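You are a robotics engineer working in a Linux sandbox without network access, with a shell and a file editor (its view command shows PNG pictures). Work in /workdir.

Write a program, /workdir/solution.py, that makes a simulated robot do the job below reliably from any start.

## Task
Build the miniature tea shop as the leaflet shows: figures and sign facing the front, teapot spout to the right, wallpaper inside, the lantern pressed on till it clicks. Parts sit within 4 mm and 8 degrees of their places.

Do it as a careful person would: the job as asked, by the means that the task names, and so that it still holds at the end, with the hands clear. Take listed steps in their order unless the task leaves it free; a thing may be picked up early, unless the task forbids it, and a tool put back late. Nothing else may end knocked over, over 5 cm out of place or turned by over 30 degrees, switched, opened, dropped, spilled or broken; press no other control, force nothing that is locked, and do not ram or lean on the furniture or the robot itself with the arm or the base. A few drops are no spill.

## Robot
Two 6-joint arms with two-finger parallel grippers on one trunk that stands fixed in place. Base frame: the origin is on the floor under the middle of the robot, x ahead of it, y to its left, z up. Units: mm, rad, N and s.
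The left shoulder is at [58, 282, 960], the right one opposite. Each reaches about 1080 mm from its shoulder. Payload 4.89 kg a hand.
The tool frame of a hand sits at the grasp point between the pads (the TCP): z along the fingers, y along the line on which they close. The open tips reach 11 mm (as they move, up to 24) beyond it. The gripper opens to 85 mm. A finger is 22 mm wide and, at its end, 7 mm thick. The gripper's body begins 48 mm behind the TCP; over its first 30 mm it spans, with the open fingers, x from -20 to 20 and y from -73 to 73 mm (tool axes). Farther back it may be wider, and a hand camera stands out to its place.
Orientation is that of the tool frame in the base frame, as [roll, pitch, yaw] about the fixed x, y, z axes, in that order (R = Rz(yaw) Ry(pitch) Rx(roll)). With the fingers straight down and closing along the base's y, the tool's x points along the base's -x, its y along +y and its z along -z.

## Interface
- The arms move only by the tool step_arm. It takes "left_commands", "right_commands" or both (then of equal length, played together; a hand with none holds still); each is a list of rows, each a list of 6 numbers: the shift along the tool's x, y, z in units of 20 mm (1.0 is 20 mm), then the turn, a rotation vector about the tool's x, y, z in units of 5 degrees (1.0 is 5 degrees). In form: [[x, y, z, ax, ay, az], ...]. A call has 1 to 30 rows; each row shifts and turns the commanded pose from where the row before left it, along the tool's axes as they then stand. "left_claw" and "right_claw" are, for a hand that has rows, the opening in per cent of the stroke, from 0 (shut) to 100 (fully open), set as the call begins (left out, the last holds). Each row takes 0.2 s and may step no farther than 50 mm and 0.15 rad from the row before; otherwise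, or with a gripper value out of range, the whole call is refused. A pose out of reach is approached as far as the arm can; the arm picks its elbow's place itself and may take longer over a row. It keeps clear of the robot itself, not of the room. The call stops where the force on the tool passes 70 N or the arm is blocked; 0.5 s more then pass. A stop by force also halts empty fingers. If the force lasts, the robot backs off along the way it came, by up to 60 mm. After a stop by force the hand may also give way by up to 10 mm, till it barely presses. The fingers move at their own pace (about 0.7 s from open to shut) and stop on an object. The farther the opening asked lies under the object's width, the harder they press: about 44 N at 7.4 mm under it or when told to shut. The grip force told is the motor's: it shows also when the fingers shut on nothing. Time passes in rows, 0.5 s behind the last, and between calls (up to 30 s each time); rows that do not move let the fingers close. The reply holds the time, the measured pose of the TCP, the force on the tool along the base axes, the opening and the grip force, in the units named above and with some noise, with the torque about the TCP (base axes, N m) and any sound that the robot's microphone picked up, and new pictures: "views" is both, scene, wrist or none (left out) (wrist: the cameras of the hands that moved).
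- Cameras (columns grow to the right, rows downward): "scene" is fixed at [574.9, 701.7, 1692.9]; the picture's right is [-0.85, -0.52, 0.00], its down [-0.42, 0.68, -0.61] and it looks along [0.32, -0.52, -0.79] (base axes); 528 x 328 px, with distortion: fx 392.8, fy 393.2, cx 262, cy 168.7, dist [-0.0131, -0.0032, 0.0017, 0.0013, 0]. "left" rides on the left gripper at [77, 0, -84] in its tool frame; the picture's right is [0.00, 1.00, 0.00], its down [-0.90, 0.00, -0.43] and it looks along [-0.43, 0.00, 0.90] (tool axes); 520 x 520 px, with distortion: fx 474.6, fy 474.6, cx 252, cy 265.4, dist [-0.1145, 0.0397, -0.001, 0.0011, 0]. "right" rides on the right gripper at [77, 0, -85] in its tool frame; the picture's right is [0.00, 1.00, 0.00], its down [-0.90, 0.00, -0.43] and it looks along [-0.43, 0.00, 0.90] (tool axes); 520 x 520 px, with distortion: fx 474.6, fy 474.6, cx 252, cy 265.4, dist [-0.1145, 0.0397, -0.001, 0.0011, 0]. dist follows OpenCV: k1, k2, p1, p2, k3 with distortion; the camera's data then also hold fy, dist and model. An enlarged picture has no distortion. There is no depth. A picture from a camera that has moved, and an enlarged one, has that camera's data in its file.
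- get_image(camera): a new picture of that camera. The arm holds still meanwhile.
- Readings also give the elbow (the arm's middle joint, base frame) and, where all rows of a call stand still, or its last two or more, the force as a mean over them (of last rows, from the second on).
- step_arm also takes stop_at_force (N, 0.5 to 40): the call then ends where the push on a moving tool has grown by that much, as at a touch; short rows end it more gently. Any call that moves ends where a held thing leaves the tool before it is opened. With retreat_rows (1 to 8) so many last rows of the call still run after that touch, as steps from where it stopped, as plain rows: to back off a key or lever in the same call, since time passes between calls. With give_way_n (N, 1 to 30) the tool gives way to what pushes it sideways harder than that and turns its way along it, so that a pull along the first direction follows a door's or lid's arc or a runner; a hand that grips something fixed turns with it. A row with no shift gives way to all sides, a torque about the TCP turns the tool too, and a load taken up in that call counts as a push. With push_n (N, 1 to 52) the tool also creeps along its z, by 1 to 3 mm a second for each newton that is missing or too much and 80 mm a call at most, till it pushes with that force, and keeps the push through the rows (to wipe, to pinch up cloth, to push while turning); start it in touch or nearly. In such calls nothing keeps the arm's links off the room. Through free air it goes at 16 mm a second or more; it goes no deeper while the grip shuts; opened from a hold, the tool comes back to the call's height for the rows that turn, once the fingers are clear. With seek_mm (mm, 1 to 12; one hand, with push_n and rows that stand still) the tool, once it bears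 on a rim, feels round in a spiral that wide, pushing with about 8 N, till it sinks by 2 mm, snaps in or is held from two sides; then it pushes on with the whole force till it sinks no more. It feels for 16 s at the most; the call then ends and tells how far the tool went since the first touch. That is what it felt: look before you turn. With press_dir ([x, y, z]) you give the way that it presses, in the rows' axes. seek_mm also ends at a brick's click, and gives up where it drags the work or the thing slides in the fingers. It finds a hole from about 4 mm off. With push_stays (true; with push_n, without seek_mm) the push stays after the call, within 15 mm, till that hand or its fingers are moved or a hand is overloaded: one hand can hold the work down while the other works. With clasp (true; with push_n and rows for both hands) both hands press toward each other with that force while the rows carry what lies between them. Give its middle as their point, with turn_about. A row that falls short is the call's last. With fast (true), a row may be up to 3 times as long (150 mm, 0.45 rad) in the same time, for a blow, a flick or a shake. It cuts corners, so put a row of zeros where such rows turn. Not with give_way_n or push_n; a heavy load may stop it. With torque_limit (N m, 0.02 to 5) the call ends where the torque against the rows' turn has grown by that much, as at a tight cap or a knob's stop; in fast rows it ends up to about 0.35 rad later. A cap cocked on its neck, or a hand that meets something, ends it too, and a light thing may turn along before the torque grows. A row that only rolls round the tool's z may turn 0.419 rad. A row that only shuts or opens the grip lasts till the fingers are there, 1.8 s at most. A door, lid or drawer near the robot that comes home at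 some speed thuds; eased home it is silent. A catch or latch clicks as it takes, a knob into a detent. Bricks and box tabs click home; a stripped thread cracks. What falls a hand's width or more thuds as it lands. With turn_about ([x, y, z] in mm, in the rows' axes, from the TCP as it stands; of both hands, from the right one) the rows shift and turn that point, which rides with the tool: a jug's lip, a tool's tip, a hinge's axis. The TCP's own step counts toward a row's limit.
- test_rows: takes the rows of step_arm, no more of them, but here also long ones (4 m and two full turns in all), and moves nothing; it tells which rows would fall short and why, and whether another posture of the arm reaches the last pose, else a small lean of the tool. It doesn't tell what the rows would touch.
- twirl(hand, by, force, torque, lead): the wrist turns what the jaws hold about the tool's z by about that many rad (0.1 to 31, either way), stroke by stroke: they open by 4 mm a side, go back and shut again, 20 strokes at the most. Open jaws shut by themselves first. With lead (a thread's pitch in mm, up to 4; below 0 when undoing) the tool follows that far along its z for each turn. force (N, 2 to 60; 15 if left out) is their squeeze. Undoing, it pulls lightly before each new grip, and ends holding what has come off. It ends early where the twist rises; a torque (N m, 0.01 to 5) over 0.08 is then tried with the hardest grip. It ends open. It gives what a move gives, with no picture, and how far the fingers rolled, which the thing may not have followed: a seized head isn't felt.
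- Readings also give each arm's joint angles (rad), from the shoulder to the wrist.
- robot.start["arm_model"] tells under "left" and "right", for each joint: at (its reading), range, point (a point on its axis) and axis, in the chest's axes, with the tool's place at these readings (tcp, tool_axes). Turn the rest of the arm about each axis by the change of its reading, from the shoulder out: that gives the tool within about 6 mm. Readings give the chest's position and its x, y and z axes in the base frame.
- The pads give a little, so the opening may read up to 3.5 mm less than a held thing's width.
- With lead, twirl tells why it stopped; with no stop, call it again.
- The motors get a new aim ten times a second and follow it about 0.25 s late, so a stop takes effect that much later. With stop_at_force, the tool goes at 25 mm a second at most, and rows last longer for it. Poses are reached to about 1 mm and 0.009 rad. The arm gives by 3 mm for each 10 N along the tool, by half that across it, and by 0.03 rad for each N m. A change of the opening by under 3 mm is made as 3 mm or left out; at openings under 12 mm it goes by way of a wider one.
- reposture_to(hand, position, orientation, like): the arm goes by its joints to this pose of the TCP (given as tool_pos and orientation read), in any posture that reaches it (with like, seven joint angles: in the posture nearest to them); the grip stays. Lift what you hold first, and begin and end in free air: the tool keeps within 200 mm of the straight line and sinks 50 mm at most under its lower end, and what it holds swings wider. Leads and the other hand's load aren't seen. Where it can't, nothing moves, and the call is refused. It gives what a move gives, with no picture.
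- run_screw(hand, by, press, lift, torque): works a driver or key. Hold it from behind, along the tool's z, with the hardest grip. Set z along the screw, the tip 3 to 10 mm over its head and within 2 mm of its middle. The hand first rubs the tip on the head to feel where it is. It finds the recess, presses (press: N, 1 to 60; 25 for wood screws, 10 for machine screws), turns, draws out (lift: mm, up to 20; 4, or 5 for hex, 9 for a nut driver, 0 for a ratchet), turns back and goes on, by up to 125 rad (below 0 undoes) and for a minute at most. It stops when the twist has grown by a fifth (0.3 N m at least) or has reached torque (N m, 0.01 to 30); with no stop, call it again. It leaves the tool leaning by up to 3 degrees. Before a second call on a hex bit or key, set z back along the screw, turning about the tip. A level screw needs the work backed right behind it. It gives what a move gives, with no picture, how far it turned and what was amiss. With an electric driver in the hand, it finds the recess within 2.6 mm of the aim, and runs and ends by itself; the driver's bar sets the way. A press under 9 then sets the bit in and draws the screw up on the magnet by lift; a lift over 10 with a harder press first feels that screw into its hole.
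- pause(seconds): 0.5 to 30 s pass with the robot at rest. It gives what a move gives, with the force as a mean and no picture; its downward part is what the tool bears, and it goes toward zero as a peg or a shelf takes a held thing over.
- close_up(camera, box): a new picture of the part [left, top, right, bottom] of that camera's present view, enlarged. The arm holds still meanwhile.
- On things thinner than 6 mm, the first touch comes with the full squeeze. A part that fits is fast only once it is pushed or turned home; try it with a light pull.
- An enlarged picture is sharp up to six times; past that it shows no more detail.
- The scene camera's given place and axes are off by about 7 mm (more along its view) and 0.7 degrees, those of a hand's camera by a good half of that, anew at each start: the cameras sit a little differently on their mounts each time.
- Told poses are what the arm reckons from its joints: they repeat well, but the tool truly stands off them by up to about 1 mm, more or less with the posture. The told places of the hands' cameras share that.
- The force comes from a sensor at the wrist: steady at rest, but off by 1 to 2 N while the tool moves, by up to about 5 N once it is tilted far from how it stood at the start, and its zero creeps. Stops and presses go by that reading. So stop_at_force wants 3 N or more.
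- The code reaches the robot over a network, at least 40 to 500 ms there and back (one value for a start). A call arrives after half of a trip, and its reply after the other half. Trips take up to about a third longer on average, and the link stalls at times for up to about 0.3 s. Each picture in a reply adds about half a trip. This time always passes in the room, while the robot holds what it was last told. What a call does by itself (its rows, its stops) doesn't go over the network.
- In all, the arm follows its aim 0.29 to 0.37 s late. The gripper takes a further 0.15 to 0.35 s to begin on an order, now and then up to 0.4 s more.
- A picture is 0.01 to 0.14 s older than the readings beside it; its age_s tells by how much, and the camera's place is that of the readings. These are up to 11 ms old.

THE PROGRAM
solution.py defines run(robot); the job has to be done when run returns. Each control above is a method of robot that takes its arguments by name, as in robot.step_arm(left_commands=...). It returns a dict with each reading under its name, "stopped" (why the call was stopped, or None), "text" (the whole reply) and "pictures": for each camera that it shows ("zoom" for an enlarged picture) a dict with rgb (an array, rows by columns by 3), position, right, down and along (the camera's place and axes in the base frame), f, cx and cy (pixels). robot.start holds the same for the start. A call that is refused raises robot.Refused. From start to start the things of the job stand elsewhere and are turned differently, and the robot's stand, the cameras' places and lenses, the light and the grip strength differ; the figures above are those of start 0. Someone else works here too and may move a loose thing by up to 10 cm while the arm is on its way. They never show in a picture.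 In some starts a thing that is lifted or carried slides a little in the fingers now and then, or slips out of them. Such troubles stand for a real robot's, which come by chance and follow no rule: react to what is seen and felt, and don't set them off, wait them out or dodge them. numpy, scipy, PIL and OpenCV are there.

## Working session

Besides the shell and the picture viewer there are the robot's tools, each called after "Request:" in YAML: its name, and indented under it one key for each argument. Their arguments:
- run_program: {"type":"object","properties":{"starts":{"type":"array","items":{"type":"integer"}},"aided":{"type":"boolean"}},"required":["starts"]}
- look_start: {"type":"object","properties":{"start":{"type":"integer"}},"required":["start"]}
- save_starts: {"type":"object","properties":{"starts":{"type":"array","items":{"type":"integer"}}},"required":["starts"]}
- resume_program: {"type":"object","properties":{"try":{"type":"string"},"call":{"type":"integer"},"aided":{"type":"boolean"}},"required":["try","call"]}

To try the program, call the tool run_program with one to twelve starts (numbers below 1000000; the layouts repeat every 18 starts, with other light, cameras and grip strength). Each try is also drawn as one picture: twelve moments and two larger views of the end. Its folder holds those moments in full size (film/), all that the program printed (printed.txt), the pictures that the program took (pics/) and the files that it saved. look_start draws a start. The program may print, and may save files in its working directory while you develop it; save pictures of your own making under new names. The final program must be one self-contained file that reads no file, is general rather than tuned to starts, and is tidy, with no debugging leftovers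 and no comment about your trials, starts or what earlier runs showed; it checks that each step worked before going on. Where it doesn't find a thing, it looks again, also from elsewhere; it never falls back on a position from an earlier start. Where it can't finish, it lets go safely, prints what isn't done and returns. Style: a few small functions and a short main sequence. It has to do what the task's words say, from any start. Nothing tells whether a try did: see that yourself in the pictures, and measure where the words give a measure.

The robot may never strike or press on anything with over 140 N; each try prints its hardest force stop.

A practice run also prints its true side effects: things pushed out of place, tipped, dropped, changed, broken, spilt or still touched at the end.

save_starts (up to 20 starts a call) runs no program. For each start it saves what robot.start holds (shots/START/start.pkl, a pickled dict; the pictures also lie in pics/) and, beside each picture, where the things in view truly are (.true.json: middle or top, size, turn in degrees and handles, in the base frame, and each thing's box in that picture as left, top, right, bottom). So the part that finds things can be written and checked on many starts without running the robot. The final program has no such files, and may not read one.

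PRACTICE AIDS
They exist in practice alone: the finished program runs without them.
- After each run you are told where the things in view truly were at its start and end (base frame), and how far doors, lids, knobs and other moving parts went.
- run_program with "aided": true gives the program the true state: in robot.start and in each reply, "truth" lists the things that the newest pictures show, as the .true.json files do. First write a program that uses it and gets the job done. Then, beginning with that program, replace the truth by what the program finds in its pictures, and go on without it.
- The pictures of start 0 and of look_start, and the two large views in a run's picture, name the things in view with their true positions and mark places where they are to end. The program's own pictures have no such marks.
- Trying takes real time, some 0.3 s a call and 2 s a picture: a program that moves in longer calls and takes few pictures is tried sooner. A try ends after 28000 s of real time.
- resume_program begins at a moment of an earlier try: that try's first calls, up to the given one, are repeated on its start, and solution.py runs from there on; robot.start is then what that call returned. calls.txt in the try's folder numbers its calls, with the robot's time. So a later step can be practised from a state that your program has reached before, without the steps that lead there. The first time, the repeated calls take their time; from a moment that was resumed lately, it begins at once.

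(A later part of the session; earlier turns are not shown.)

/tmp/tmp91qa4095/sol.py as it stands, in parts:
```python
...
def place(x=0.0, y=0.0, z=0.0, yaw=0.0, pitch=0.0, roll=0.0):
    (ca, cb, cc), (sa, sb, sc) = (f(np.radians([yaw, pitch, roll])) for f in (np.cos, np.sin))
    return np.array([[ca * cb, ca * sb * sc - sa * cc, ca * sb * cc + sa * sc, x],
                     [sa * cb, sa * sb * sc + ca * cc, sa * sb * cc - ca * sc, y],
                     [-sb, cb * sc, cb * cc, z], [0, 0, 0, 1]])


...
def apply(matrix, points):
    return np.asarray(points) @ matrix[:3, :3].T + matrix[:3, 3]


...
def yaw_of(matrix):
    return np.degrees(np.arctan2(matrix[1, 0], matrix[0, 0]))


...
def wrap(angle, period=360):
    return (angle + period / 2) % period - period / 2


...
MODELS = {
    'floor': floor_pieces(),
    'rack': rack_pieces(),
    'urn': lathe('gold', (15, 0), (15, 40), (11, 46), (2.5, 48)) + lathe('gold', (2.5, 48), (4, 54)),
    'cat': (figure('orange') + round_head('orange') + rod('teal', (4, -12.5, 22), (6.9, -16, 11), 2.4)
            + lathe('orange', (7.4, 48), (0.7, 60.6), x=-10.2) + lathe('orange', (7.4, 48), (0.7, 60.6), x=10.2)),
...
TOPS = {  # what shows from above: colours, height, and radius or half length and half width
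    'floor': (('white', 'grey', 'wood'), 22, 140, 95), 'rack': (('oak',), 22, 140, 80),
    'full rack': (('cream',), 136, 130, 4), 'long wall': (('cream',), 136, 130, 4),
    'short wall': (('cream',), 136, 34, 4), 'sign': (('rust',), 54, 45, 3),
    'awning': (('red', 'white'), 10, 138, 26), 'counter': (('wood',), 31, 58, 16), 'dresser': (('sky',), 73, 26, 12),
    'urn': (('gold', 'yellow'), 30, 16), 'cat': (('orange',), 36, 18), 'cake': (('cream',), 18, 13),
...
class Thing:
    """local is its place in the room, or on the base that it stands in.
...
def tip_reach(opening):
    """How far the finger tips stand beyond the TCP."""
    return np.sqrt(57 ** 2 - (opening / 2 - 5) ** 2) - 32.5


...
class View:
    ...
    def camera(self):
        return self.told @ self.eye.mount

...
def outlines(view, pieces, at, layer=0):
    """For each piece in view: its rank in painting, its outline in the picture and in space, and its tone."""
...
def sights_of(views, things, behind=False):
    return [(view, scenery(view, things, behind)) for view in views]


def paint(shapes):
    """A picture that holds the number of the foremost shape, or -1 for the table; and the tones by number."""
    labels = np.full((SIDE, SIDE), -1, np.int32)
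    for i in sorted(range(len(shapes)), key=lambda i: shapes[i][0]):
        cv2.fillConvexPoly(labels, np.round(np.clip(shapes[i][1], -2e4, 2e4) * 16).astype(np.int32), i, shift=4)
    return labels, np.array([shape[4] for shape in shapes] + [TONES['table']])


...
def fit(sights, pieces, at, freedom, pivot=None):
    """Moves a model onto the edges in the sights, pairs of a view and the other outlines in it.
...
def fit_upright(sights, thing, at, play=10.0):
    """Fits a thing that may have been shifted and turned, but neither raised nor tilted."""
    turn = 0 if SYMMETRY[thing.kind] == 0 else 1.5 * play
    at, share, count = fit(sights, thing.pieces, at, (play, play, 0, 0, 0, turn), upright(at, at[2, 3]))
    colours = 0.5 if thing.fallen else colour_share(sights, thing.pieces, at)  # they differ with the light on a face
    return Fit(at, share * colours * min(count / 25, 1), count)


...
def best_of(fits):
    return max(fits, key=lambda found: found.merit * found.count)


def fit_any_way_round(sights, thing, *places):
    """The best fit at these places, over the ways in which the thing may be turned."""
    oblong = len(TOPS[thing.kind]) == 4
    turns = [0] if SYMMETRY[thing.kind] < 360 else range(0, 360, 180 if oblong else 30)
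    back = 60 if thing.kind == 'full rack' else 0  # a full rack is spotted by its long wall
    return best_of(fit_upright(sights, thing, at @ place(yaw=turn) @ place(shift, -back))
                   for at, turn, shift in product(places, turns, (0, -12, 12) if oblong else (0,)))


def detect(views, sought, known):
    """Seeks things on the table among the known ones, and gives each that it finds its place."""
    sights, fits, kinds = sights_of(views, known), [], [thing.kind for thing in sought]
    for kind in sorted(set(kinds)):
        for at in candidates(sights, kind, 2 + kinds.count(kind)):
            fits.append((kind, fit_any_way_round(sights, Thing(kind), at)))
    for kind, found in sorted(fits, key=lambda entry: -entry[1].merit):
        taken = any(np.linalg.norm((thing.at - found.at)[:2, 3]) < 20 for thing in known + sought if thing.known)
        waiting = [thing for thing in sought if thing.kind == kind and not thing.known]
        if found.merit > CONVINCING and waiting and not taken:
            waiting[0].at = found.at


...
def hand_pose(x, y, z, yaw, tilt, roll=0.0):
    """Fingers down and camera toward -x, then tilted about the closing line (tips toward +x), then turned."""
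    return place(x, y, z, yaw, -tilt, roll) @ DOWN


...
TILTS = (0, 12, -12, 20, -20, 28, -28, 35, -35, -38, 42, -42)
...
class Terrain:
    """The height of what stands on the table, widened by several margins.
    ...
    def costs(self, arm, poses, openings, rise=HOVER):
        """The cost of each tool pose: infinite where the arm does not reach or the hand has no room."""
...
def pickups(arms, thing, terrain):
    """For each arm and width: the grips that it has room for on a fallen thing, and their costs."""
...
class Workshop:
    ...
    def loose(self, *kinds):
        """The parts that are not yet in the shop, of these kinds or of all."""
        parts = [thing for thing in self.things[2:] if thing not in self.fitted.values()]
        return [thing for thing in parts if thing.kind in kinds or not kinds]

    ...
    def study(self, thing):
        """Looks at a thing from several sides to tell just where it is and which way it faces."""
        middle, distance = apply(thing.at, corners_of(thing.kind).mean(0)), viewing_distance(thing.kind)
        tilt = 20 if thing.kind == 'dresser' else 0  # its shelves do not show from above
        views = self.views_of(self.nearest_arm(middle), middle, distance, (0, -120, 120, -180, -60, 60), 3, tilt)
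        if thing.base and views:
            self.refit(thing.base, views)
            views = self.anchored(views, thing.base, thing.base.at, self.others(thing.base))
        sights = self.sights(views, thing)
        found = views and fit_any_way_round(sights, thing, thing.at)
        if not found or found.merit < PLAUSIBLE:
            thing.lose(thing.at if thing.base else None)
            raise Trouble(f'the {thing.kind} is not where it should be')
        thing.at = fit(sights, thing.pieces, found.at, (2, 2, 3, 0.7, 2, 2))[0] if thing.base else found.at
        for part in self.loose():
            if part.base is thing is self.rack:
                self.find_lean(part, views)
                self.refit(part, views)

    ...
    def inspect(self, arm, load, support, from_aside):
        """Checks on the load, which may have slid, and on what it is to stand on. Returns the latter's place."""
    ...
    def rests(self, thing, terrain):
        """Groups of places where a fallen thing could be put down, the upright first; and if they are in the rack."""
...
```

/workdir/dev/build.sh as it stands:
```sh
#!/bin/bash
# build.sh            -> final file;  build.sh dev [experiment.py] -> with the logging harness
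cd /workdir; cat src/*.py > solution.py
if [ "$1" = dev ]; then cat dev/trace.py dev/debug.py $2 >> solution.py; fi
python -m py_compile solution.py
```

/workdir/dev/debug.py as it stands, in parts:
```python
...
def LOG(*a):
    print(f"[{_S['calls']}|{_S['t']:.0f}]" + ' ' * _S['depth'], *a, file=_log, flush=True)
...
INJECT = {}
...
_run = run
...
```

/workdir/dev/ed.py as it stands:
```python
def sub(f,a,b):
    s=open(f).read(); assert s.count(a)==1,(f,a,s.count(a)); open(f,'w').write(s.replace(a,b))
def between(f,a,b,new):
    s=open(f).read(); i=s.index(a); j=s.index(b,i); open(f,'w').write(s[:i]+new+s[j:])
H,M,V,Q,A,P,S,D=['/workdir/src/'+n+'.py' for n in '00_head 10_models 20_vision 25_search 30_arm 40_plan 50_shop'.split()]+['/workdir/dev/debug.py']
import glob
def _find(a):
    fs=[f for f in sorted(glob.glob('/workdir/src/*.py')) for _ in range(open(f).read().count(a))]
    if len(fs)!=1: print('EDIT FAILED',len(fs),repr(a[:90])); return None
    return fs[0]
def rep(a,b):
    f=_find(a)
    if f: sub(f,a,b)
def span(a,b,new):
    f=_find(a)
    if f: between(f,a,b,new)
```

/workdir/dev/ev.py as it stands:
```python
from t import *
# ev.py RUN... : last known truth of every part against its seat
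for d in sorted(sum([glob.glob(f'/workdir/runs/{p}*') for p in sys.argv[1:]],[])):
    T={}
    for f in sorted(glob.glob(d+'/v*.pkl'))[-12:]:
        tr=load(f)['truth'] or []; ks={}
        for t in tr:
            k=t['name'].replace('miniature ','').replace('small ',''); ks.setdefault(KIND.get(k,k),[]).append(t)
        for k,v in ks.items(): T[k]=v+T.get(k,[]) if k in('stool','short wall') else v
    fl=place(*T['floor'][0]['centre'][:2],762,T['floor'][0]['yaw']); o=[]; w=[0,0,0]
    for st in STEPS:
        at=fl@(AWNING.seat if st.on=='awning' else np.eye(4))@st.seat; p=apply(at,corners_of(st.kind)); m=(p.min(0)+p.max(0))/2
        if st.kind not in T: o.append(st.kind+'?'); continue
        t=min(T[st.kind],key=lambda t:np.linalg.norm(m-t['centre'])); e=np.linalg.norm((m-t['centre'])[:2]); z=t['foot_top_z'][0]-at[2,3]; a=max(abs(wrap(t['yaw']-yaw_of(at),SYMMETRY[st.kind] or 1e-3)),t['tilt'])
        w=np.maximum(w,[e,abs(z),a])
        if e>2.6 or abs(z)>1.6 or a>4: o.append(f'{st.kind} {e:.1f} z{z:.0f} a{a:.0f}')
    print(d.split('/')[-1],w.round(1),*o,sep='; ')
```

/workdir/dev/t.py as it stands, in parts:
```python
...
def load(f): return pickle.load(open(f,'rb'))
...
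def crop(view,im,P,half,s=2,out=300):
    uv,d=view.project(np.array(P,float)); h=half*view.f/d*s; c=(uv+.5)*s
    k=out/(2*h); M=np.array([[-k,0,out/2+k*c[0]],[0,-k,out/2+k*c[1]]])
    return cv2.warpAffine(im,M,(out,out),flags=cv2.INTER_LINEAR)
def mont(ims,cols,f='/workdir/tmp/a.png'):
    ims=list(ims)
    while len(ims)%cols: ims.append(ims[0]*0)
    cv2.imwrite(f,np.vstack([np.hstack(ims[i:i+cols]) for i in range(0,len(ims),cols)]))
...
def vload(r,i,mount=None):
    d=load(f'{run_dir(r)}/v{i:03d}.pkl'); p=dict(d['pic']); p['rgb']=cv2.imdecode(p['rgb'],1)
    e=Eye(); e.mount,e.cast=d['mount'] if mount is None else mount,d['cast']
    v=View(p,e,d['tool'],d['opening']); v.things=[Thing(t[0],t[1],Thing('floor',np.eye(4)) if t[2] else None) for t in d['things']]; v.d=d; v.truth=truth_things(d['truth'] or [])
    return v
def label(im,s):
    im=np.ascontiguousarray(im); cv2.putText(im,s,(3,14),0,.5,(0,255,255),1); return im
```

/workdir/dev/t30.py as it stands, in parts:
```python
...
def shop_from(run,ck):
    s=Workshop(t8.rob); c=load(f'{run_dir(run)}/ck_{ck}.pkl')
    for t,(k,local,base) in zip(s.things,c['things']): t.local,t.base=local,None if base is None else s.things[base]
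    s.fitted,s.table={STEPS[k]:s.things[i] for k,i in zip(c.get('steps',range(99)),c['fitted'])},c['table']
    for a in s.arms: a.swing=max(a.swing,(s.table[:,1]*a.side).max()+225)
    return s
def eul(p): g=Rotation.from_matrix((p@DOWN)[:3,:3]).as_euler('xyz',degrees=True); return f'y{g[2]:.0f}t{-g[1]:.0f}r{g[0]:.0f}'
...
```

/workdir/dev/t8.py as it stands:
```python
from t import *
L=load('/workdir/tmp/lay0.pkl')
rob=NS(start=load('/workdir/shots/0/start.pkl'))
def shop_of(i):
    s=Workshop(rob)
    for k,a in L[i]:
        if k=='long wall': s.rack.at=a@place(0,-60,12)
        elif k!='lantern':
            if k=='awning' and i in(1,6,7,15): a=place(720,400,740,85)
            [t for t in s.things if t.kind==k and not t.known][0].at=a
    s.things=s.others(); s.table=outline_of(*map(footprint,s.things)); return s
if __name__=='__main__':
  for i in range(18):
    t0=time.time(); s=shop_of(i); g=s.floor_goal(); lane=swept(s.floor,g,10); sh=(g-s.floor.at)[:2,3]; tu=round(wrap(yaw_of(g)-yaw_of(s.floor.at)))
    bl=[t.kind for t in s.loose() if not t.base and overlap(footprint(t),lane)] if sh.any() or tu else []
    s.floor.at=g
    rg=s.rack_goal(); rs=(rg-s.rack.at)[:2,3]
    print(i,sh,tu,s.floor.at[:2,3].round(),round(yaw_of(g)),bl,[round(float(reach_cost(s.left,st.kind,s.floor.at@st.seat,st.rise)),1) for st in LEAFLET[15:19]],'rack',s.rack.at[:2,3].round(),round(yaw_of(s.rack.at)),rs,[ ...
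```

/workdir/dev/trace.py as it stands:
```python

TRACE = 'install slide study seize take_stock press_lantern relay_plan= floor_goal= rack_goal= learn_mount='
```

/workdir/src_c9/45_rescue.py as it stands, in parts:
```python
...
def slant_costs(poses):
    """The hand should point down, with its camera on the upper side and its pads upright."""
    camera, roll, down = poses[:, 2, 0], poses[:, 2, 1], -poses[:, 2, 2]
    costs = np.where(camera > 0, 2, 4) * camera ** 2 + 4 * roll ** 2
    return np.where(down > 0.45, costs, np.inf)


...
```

```bash
cd /workdir/dev; grep -h "checked" ../runs/028*/log.txt | python -c "
import sys,re,collections
r=collections.defaultdict(list)
for l in sys.stdin:
    m=re.search(r'checked (.*) m(\S+) \[(.*)\] (\d)',l); v=[float(x) for x in m[3].split()]; r[m[1]].append((float(m[2]),max(map(abs,v[:2])),abs(v[2]),int(m[4])))
for k,v in r.items():
    g=[x for x in v if x[0]>.1]; print(k,len(v),'low',[x[0] for x in sorted(v)[:3]],'d',max(x[1] for x in g),'a',sorted(x[2] for x in g)[-2:],'views',min(x[3] for x in v))
"; cat > t42.py <<'E'
from t import *
# dresser studies: score of the true way round against the wrong one
def cases(prefixes,kind):
  for d in sorted(sum([glob.glob(f'/workdir/runs/{p}*') for p in prefixes],[])):
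    L=open(d+'/log.txt').read().split('\n'); run=d.split('/')[-1]
    for i,l in enumerate(L):
        if f' study {kind}' in l:
            ids=[]
            for m in L[i+1:i+4]:
                if ' pic v' not in m: break
                ids.append(int(m.split('pic v')[1][:3]))
            V=[vload(run,k) for k in ids]
            tr=[t for v in V for t in v.truth if t.kind==kind]
            if V and tr: yield run,ids,V,tr[0]
if __name__=='__main__':
  out=[]
  for run,ids,V,tr in cases(sys.argv[1:],'dresser'):
    th=[t for t in V[0].things if t.kind=='dresser'][0]; S=sights_of(V,[t for t in V[0].things if t is not th])
    at=th.at if abs(wrap(yaw_of(th.at)-yaw_of(tr.at)))<90 else th.at@place(yaw=180)
    a,b=(best_of(fit_upright(S,th,at@place(yaw=y)@place(x)) for x in(0,-12,12)) for y in(0,180))
    out.append((round(a.merit*a.count/max(b.merit*b.count,1e-6),2),run[:3]+run[9:],ids[0],round(yaw_of(at)),round(at[0,3]),round(at[2,3])))
  print(len(out),*[' '.join(map(str,o)) for o in sorted(out)[:14]],sep='\n'); print(np.median([o[0] for o in out]))
E
python t42.py 021 026 027 028; grep -n -A8 "def dresser\|'dresser': " ../src/10_models.py | head -24
```

```text
lantern 27 low [0.48, 0.48, 0.48] d 0.8 a [0.0, 0.0] views 4
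cake 28 low [0.14, 0.14, 0.15] d 0.9 a [0.0, 0.0] views 4
teapot 27 low [0.09, 0.1, 0.19] d 1.0 a [1.1, 1.3] views 4
bush 27 low [0.63, 0.64, 0.65] d 1.1 a [0.0, 0.0] views 4
rabbit 28 low [0.58, 0.58, 0.6] d 1.1 a [1.1, 1.2] views 4
frog 28 low [0.51, 0.52, 0.53] d 0.9 a [0.8, 0.8] views 4
urn 29 low [0.01, 0.07, 0.09] d 1.2 a [0.0, 0.0] views 4
cat 29 low [0.01, 0.03, 0.04] d 0.5 a [1.5, 1.8] views 4
dresser 29 low [0.01, 0.03, 0.04] d 2.2 a [0.8, 2.4] views 4
counter 28 low [0.08, 0.1, 0.19] d 0.5 a [0.7, 0.7] views 4
stool 56 low [0.07, 0.08, 0.14] d 0.7 a [0.0, 0.0] views 4
table 28 low [0.44, 0.45, 0.46] d 0.7 a [0.0, 0.0] views 4
plant pot 28 low [0.1, 0.11, 0.11] d 0.9 a [0.0, 0.0] views 4
lamp post 28 low [0.49, 0.49, 0.51] d 0.5 a [0.0, 0.0] views 4
awning 13 low [0.55, 0.55, 0.56] d 0.6 a [0.0, 0.1] views 4
sign 13 low [0.18, 0.19, 0.19] d 0.8 a [0.4, 0.7] views 4
short wall 29 low [0.09, 0.12, 0.14] d 2.7 a [0.6, 3.2] views 4
long wall 15 low [0.3, 0.3, 0.34] d 0.4 a [0.1, 0.1] views 4
75
0.99 027112 65 -86 810 762
0.99 028141 45 -148 998 740
1.04 02172 45 -175 1074 740
1.05 027108 48 -174 1076 740
1.13 027109 56 -87 804 762
1.15 027110 62 -2 716 762
1.17 02182 43 -177 874 762
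1.23 02179 62 -88 789 762
1.23 027115 76 -88 793 762
1.24 02698 42 -160 892 740
1.24 027110 56 1 695 740
1.24 027113 51 26 989 740
1.24 028134 53 -85 801 762
1.25 027115 70 -94 821 740
1.38
116:def dresser_pieces():
117-    pieces = block('blue', (-26, 26), (-12, 12), (0, 73), 'sky')
118-    for zs, cups in (((50, 70), ('gold', 'pink')), ((26, 48), ('rust', 'maroon'))):
119-        pieces += patch('shelf', (-23.5, 23.5), (-12,), zs, (0, -1, 0))
120-        for colour, xs in zip(cups, ((-18, -9), (9, 18))):
121-            pieces += patch(colour, xs, (-12,), (zs[1] - 13, zs[1]), (0, -1, 0), vague=True)
122-    return pieces
123-
124-
--
146:    'dresser': dresser_pieces(),
147-    'counter': counter_pieces(),
148-    'cake': (lathe('cocoa', (13, 0), (13, 7.5)) + lathe('beige', (13.1, 7.5), (13.1, 9)) +
149-             lathe('cocoa', (13, 9), (13, 17)) + lathe('beige', (13, 17), (13, 18.3), top='cream')
150-             + ball('red', 0, 0, 21, 3.4)),
151-    'teapot': (lathe('teal', (10.5, 0), (12, 11), (10.7, 17), (6, 21), (2, 22)) + lathe('teal', (2, 22), (3, 26))
152-               + rod('teal', (-11, 0, 16), (-17.3, 0, 15.5), 1.4) + rod('teal', (-17.5, 0, 15), (-17.5, 0, 7), 1.4)
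153-               + rod('teal', (-11, 0, 6), (-17.3, 0, 6.5), 1.4)
154-               + rod('teal', (11, 0, 8), (15.5, 0, 12.5), 1.7) + rod('teal', (15.5, 0, 12.5), (18, 0, 19.5), 1.7)),
--
193:    'awning': (('red', 'white'), 10, 138, 26), 'counter': (('wood',), 31, 58, 16), 'dresser': (('sky',), 73, 26, 12),
194-    'urn': (('gold', 'yellow'), 30, 16), 'cat': (('orange',), 36, 18), 'cake': (('cream',), 18, 13),
195-    'teapot': (('teal',), 12, 12), 'stool': (('red', 'maroon'), 16, 13), 'table': (('white',), 36, 22),
196-    'rabbit': (('purple',), 36, 18), 'frog': (('green',), 34, 18), 'lamp post': (('black',), 10, 14),
```

```bash
cd /workdir/dev; cat > q.py <<'E'
from t import *
ims=[]
for run,i in (('027_start112',65),('028_start141',45),('021_start72',45),('027_start109',56),('027_start110',62),('021_start82',43)):
    for k in range(3):
        v=vload(run,i+k); th=[t for t in v.things if t.kind=='dresser'][0]
        im=cv2.resize(np.clip(v.rgb,0,255).astype(np.uint8)[...,::-1],None,fx=2,fy=2)
        ims.append(label(crop(v,im,th.middle,55,out=230),run[4:]))
mont(ims,6)
E
python q.py
```

```text
(no output)
```

View /workdir/tmp/a.png

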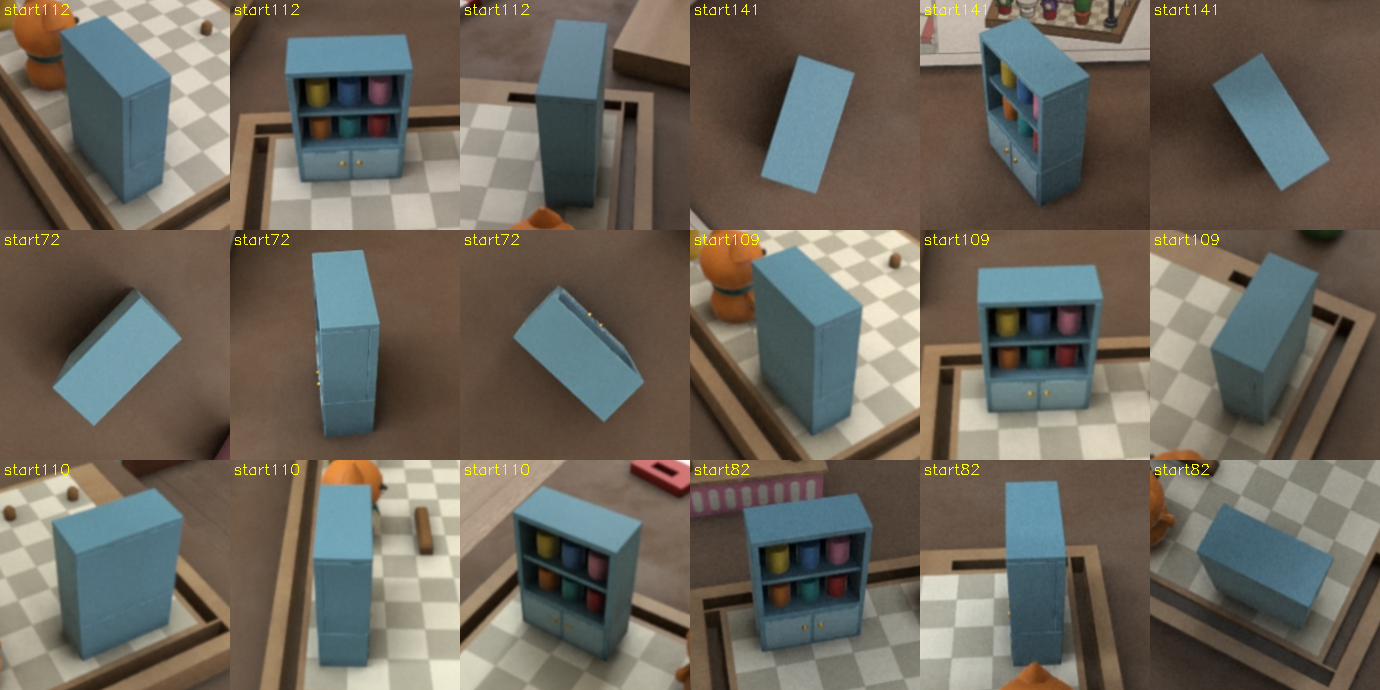

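```bash
cd /workdir/dev; cat > /tmp/e.py <<'E'
from ed import *
rep('''def detect(views, sought, known):''','''def shelves_first(sights, at):
    """The dresser's place, turned if need be so that its front is the side with the many-coloured cups."""
    vote = 0
    for (view, others), side in product(sights, (1, -1)):
        spots = apply(at, list(product(range(-20, 21, 2), [-12 * side], range(30, 67, 2))))
        own, pixels, toward = outlines(view, MODELS['dresser'], at), view.pixels(spots), view.camera[:3, 3] - spots[0]
        shown = np.isin(paint(own + others)[0][pixels], range(len(own))) & view.shown[pixels]
        facing = -side * at[:3, 1] @ toward / np.linalg.norm(toward)
        if facing > 0.15 and shown.mean() > 0.4:
            hues = view.raw_tones[pixels][shown, :2]
            odd = np.mean(np.linalg.norm(hues - np.median(hues, 0), axis=1) > 0.2)
            vote += side * facing * shown.mean() * min(odd - 0.2, 0.2)
    return at @ place(yaw=180 * (vote < 0))


def detect(views, sought, known):''')
rep('''        thing.at = fit(sights, thing.pieces, found.at, (2, 2, 3, 0.7, 2, 2))[0] if thing.base else found.at
''','''        at = shelves_first(sights, found.at) if thing.kind == 'dresser' else found.at
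        thing.at = fit(sights, thing.pieces, at, (2, 2, 3, 0.7, 2, 2))[0] if thing.base else at
''')
E
PYTHONPATH=. python /tmp/e.py; cat > q.py <<'E'
from t42 import *
import sol,inspect
src=inspect.getsource(sol.shelves_first).replace("            vote +=","            REC.append((side,round(facing,2),round(odd,2)))\n            vote +=").replace("return at @ place(yaw=180 * (vote < 0))","return vote")
REC=[]; exec(src)
votes=[]
for run,ids,V,tr in cases(['021','026','027','028'],'dresser'):
    th=[t for t in V[0].things if t.kind=='dresser'][0]; S=sights_of(V,[t for t in V[0].things if t is not th])
    at=th.at if abs(wrap(yaw_of(th.at)-yaw_of(tr.at)))<90 else th.at@place(yaw=180)
    votes.append((round(float(shelves_first(S,fit_upright(S,th,at).at)),3),run[9:],ids[0]))
print(sorted(votes)[:6]); print('front',sorted((float(o),float(f)) for s,f,o in REC if s>0)[:6]); print('back',sorted((float(o),float(f)) for s,f,o in REC if s<0)[-6:])
E
python q.py & cat > q2.py <<'E'
from t42 import *
for kind in('cat','frog','rabbit','teapot'):
  out=[]
  for run,ids,V,tr in cases(['027','028'],kind):
    th=[t for t in V[0].things if t.kind==kind][0]; S=sights_of(V,[t for t in V[0].things if t is not th])
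    F=[fit_upright(S,th,th.at@place(yaw=y)) for y in range(0,360,30)]
    e=[abs(wrap(yaw_of(f.at)-yaw_of(tr.at))) for f in F]
    a=max([f.merit*f.count for f,x in zip(F,e) if x<6],default=0); b=max([f.merit*f.count for f,x in zip(F,e) if x>=6],default=1e-6)
    out.append((round(float(a/b),2),run[9:],ids[0]))
  print(kind,len(out),sorted(out)[:5],np.median([o[0] for o in out]))
E
python q2.py; wait
```

```text
[(0.0, '108', 48), (0.0, '109', 50), (0.0, '127', 43), (0.0, '72', 45), (0.0, '73', 45), (0.042, '141', 45)]
front [(0.08, 0.19), (0.09, 0.16), (0.09, 0.18), (0.11, 0.16), (0.17, 0.2), (0.17, 0.25)]
back [(0.0, 0.65), (0.0, 0.66), (0.0, 0.67), (0.0, 0.68), (0.0, 0.68), (0.0, 0.68)]
cat 42 [(0.88, '118', 48), (0.9, '118', 27), (1.33, '110', 34), (1.34, '118', 51), (1.77, '110', 28)] 2.245
frog 37 [(1.66, '109', 153), (1.68, '134', 96), (1.94, '131', 117), (1.96, '128', 92), (1.96, '130', 122)] 3.56
rabbit 36 [(1.51, '110', 119), (2.63, '134', 99), (2.89, '111', 142), (2.91, '115', 131), (2.92, '113', 114)] 3.6399999999999997
teapot 42 [(0.0, '118', 112), (1.01, '110', 89), (1.09, '118', 106), (1.15, '113', 78), (1.36, '115', 98)] 1.505
```

```bash
cd /workdir/dev; cat > /tmp/e.py <<'E'
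from ed import *
rep('''        at = shelves_first(sights, found.at) if thing.kind == 'dresser' else found.at
        thing.at = fit(sights, thing.pieces, at, (2, 2, 3, 0.7, 2, 2))[0] if thing.base else at
''','''        thing.at = fit(sights, thing.pieces, found.at, (2, 2, 3, 0.7, 2, 2))[0] if thing.base else found.at
''')
rep("min(odd - 0.2, 0.2)","np.sign(odd - 0.05)")
s=open(Q).read(); i=s.index('def shelves_first'); j=s.index('def detect('); f=s[i:j]; s=s[:i]+s[j:]; s=s.replace('def fit_any_way_round',f+'def fit_any_way_round'); open(Q,'w').write(s)
rep('''    oblong = len(TOPS[thing.kind]) == 4
''','''    if thing.kind == 'dresser':
        found = best_of(fit_upright(sights, thing, at @ place(shift)) for at, shift in product(places, (0, -12, 12)))
        return fit_upright(sights, thing, shelves_first(sights, found.at))
    oblong = len(TOPS[thing.kind]) == 4
''')
E
PYTHONPATH=. python /tmp/e.py; cat > q.py <<'E'
from t import *
o=[]
for d in sorted(glob.glob('/workdir/runs/02[78]*')):
    run=d.split('/')[-1]; ck=load(d+'/ck_s.pkl'); V=[vload(run,i) for i in list(range(9))+[13,14,15]]
    for v in V: v.eye.mount,v.eye.cast=ck['eyes'][v.d['hand']=='left']
    th=Thing('dresser'); detect(V,[th],[Thing('floor',ck['things'][0][1])]); tr=[t for v in V for t in v.truth if t.kind=='dresser'][0]
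    o.append(round(wrap(yaw_of(th.at)-yaw_of(tr.at))) if th.known else None)
print(o)
E
python q.py; python sum.py 028_start136 | grep "^short" | cut -c1-170 | head -9; ls ../runs/028_start136 | grep ck_r | head -3; grep -n "pic v" ../runs/028_start136/log.txt | sed -n 140,160p | cut -c1-50 | tr '\n' ';'; cat show.py
```

```text
[0, 0, 0, 0, 0, -1, 0, 0, 0, 0, 0, -1, 0, 1, 0, 0, 0, 0, 0, -1]
short wall: [606|1525] stopped in row 8 (left hand): the held thing left the tool; cp is now the measur
short wall: [610|1530] !! TROUBLE the left hand was stopped on its way (stopped in row 8 (left hand): the held thing left the tool; the commanded pose is now the measured
short wall: [611|1536] take_stock
short wall: [636|1615] fallen? short wall m0.43 n1211 [1009.7 36.8 744 ] up [ -0 -10 0] lean 90 true None 4 16s
short wall: [645|1658] fallen? short wall m0.41 n3111 [1009.7 36.8 744 ] up [ 0.1 -10 0.1] lean 90 true None 8 27s
short wall: [645|1658] hunted short wall(941.9,41.1,743.6,-93.6) None fallen
short wall: [645|1658] rescue NONE
short wall: [647|1695] take_stock
short wall: [671|1773] fallen? short wall m0.40 n1458 [1009.8 36.8 743.8] up [ 0 -10 0.1] lean 90 true None 4 14s
ck_r645.pkl
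ck_r680.pkl
ck_r715.pkl
392:[594|1493]     pic v139 right views_of;399:[597|1506]     pic v140 left seize;402:[602|1513]    pic v141 left take;406:[613|1543]    pic v142 right overview;407:[616|1548]    pic v143 right overview;408:[619|1556]    pic v144 right overview;409:[622|1567]    pic v145 left overview;410:[624|1571]    pic v146 left overview;411:[627|1580]    pic v147 left overview;416:[630|1599]    pic v148 left views_of;417:[632|1602]    pic v149 left views_of;418:[634|1608]    pic v150 left views_of;419:[636|1615]    pic v151 left views_of;421:[639|1642]    pic v152 left views_of;422:[641|1648]    pic v153 left views_of;423:[643|1652]    pic v154 left views_of;424:[645|1658]    pic v155 left views_of;430:[649|1702]    pic v156 right overview;431:[651|1706]    pic v157 right overview;432:[654|1714]    pic v158 right overview;433:[657|1725]    pic v159 left overview;from t import *
# show.py run cols scale i j k...  : pictures with the models as believed at the NEXT picture (i+ = next state)
r,cols,s=sys.argv[1],int(sys.argv[2]),float(sys.argv[3]); ims=[]
for a in sys.argv[4:]:
    v=vload(r,int(a.rstrip('+-'))); th=vload(r,int(a[:-1])+1).things if a[-1]=='+' else [] if a[-1]=='-' else v.things
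    im=draw(v,th,behind=v.d['opening']<60,s=s)[::-1,::-1]; m=int(25*s)
    ims.append(label(im[m:-m,m:-m],f"{a} {v.d['hand']} {v.d['by'][0]}"))
mont(ims,cols)
```

```bash
cd /workdir/dev; python show.py 028_start136 3 0.85 147- 149 150; grep -A12 "install short wall" ../runs/028_start136/log.txt | grep -v "pic v" | cut -c1-220 | head -6; cat > q.py <<'E'
from t30 import *
s=shop_from('028_start136','r645'); print([(t.kind,t.at[:2,3].round().astype(int).tolist(),round(yaw_of(t.at))) for t in s.things if not t.base],s.table.min(0),s.table.max(0))
E
python q.py
```

```text
[594|1493] install short wall
[594|1493]  seize short wall(872.1,441.0,750.0,-85.5) Plan(1.7 left w8 yaw180 tilt-35 x2 ->(923.9,27.7,748.0,-87.2))
[597|1506]     refit short wall(872.5,441.1,750.0,-85.5) m0.58 d[-0.1  0.4  0. ]
[601|1513]     ~ left {'left_claw': 0.0} pos [872.8, 439.7, 868.2] F [0.9, -2.3, 0.2] T [0.26, 0.18, -0.08] open 8.1 
[606|1525]    ~ left {'stop_at_force': 7} pos [920.8, 47.1, 955.2] F [1.4, -2.5, 0.3] T [0.32, 0.15, -0.11] open 0.0 stopped in row 8 (left hand): the held thing left the tool; cp is now the measured one
[610|1530]  !! TROUBLE the left hand was stopped on its way (stopped in row 8 (left hand): the held thing left the tool; the commanded pose is now the measured one)
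[('floor', [795, 64], -177), ('rack', [878, 371], -85), ('awning', [720, 320], 90), ('short wall', [942, 41], -94)] [ 643.84 -444.89] [1055.33  516.86]
```

View /workdir/tmp/a.png

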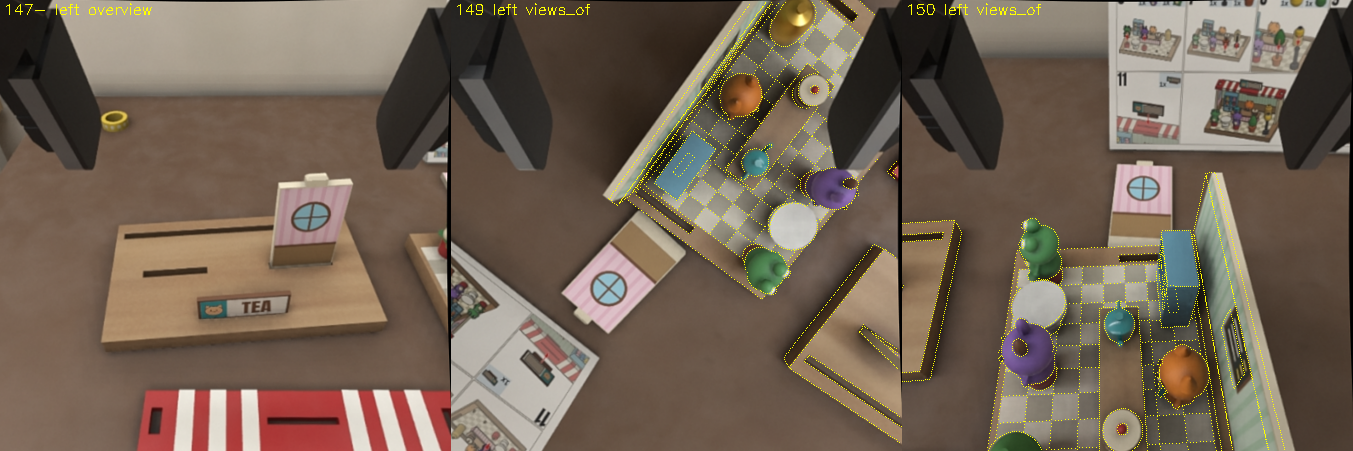

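```bash
cd /workdir/dev; cat > q.py <<'E'
from t30 import *
s=shop_from('028_start136','r645'); th=[t for t in s.loose() if t.fallen][0]; others=s.others(th)
before, terrain = Terrain(others + [th]), Terrain(others)
turns = np.array([hand_pose(0, 0, 0, yaw, tilt) @ place(z=-tip_reach(0)) for yaw in range(0, 360, 15) for tilt in TILTS]); turns[:, 2, 3] += 2 + 11 * np.abs(turns[:, 2, 0])
for dy in(-170,-110,-60,25,60,110,170):
  print(dy,[[round(float(min(c.min(initial=np.inf) for *_,c in pickups([a],Thing(th.kind,place(dx,dy)@th.at),terrain))),1) for a in s.arms] for dx in (0,)],end='; ')
print()
for x in(955,980,1010):
  print(x,[(y,[int((before.costs(a,place(x,y,z)@turns,(0,))<np.inf).sum()) for a in s.arms]) for y,z in((-80,740),(-20,740),(37,749),(95,740),(150,740))])
E
python q.py
```

```text
-170 [[1.5, inf]]; -110 [[inf, inf]]; -60 [[inf, inf]]; 25 [[inf, inf]]; 60 [[inf, inf]]; 110 [[inf, inf]]; 170 [[inf, 1.3]]; 
955 [(-80, [67, 0]), (-20, [9, 0]), (37, [0, 2]), (95, [0, 7]), (150, [0, 17])]
980 [(-80, [49, 0]), (-20, [12, 0]), (37, [0, 11]), (95, [0, 10]), (150, [0, 23])]
1010 [(-80, [34, 0]), (-20, [12, 0]), (37, [0, 6]), (95, [0, 10]), (150, [0, 25])]
```

```bash
cd /workdir/dev; cat e6.py
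```

```text
def experiment(robot):
    r = np.random.default_rng(int(abs(robot.start['left_tool_pos'][0]) * 10))
    leaf = ['urn', 'cat', 'dresser', 'teapot', 'table', 'frog', 'bush']
    INJECT[str(r.choice(leaf))] = [r.uniform(0.2, 0.97)]
    INJECT['short wall' if r.random() < 0.75 else 'long wall'] = [r.uniform(0.2, 0.97)]
    if r.random() < 0.6: INJECT['sign'] = [r.uniform(0.2, 0.97)]
    LOG('INJECTED plan', INJECT); attempt = Workshop.attempt; globals()['TRIES'] = 4
    def tolerant(shop, action, *a):
        try: attempt(shop, action, *a)
        except Trouble as e:
            if not (a and isinstance(a[0], Step) and a[0].kind in leaf): raise
            LOG('TROUBLE GAVE UP', e)
            for t in shop.loose(a[0].kind): shop.things.remove(t)
    Workshop.attempt = tolerant
    _run(robot)
```

```bash
cd /workdir/dev; cat > /tmp/e.py <<'E'
from ed import *
rep("return np.where(down > 0.45, costs, np.inf)","return np.where(down > 0.1, costs + 20 * (0.45 - down).clip(0), np.inf)")
E
PYTHONPATH=. python /tmp/e.py; cat t39.py; ls ../runs/027_start110 | grep ck_r; python t39.py 027_start110:r679; cat > e7.py <<'E'
def experiment(robot):
    r = np.random.default_rng(int(abs(robot.start['left_tool_pos'][0]) * 10) + int(robot.start['pictures']['left']['f'] * 10))
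    u = lambda n=1: list(r.uniform(0.2, 1, n))
    if r.random() < 0.3: INJECT['long wall'] = u()
    INJECT['short wall'] = u(2); INJECT[str(r.choice(['awning', 'sign']))] = u()
    if r.random() < 0.4: INJECT[str(r.choice(['counter', 'dresser']))] = u()
    LOG('INJECTED plan', {k: np.round(v, 2).tolist() for k, v in INJECT.items()}); globals()['TRIES'] = 5
    _run(robot)
E
```

```text
from t30 import *
for a in sys.argv[1:]:
    run,ck=a.split(':'); s=shop_from(run if '_' in run else '026_start'+run,ck); th=[t for t in s.loose() if t.fallen][0]
    print(a,th.kind,th.at[2,:3].round(1),rescue(s,th),flush=True)
ck_r679.pkl
ck_r712.pkl
027_start110:r679 long wall [-0.2  0.9 -0.3] shove l y-11t12r-0 [-108.   21.] | shove l y-161t0r0 [-25.   5.] | shove r y49t-0r0 [16. 19.] | shove l y-101t0r0 [-16. -19.] | shove r y49t-0r0 [16. 19.] | shove l y-101t0r0 [-16. -19.] 82s
```

```bash
cd /workdir/dev; cat > q.py <<'E'
from t30 import *
s=shop_from('027_start110','r679'); th=[t for t in s.loose() if t.fallen][0]; T=Terrain(s.others(th))
print([(t.kind,t.at[:2,3].round().astype(int).tolist(),round(yaw_of(t.at))) for t in s.things if not t.base]); print(apply(th.at,[(-130,0,0),(130,0,0),(130,0,126),(-130,0,126)]).round().tolist())
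for arm,w,poses,costs in pickups(s.arms,th,T):
    o=np.argsort(costs)[:4]; print(arm.name,(costs<np.inf).sum(),[(round(costs[i],1),eul(th.at@poses[i]),poses[i][[0,2],3].round().tolist(),poses[i][[0,2],2].round(1).tolist()) for i in o])
print([(len(g),r) for g,r in s.rests(th,T)])
E
python q.py; grep "pic v" ../runs/027_start110/log.txt | awk -F'[][|]' '$2>662 && $2<672' | cut -c1-40; python show.py 027_start110 3 0.8 159- 160- 161-
```

```text
[('floor', [791, 79], -2), ('rack', [881, 392], -80), ('awning', [732, 455], 73), ('long wall', [804, 145], 169)]
[[929.0, 121.0, 831.0], [678.0, 169.0, 783.0], [708.0, 284.0, 741.0], [959.0, 236.0, 788.0]]
right 0 []
left 0 []
[(2, True), (0, True), (0, True), (1, True), (1, True), (0, True), (0, True), (1, True), (1, True), (7, False), (7, False), (10, False), (10, False), (7, False), (7, False), (10, False), (10, False), (0, False), (0, False), (3, False), (3, False), (0, False), (0, False), (3, False), (3, False)]
[664|2019]    pic v174 left views_of
[666|2024]    pic v175 left views_of
[668|2030]    pic v176 left views_of
[670|2035]    pic v177 left views_of
```

View /workdir/tmp/a.png

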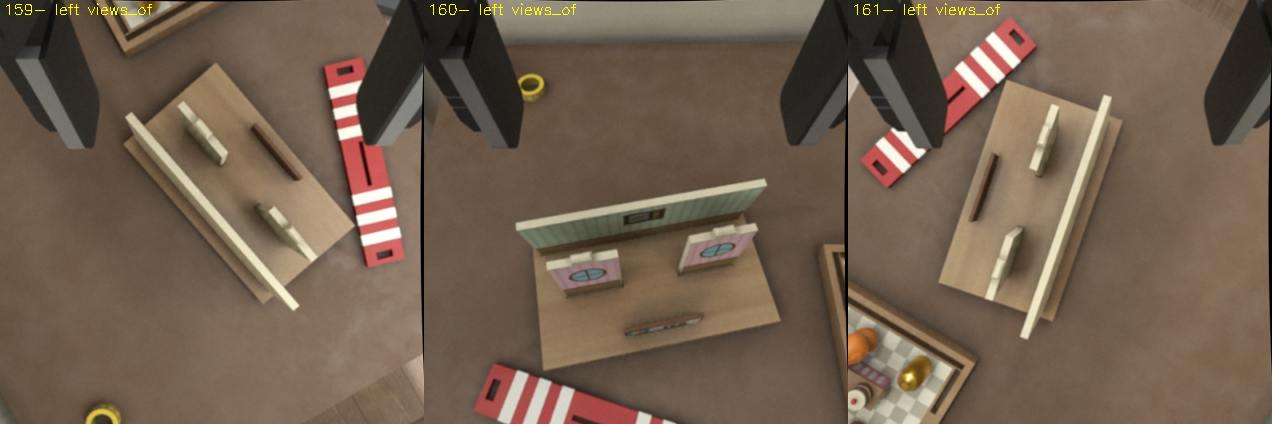

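```bash
cd /workdir; bash dev/build.sh dev dev/e7.py
```

```text
(no output)
```

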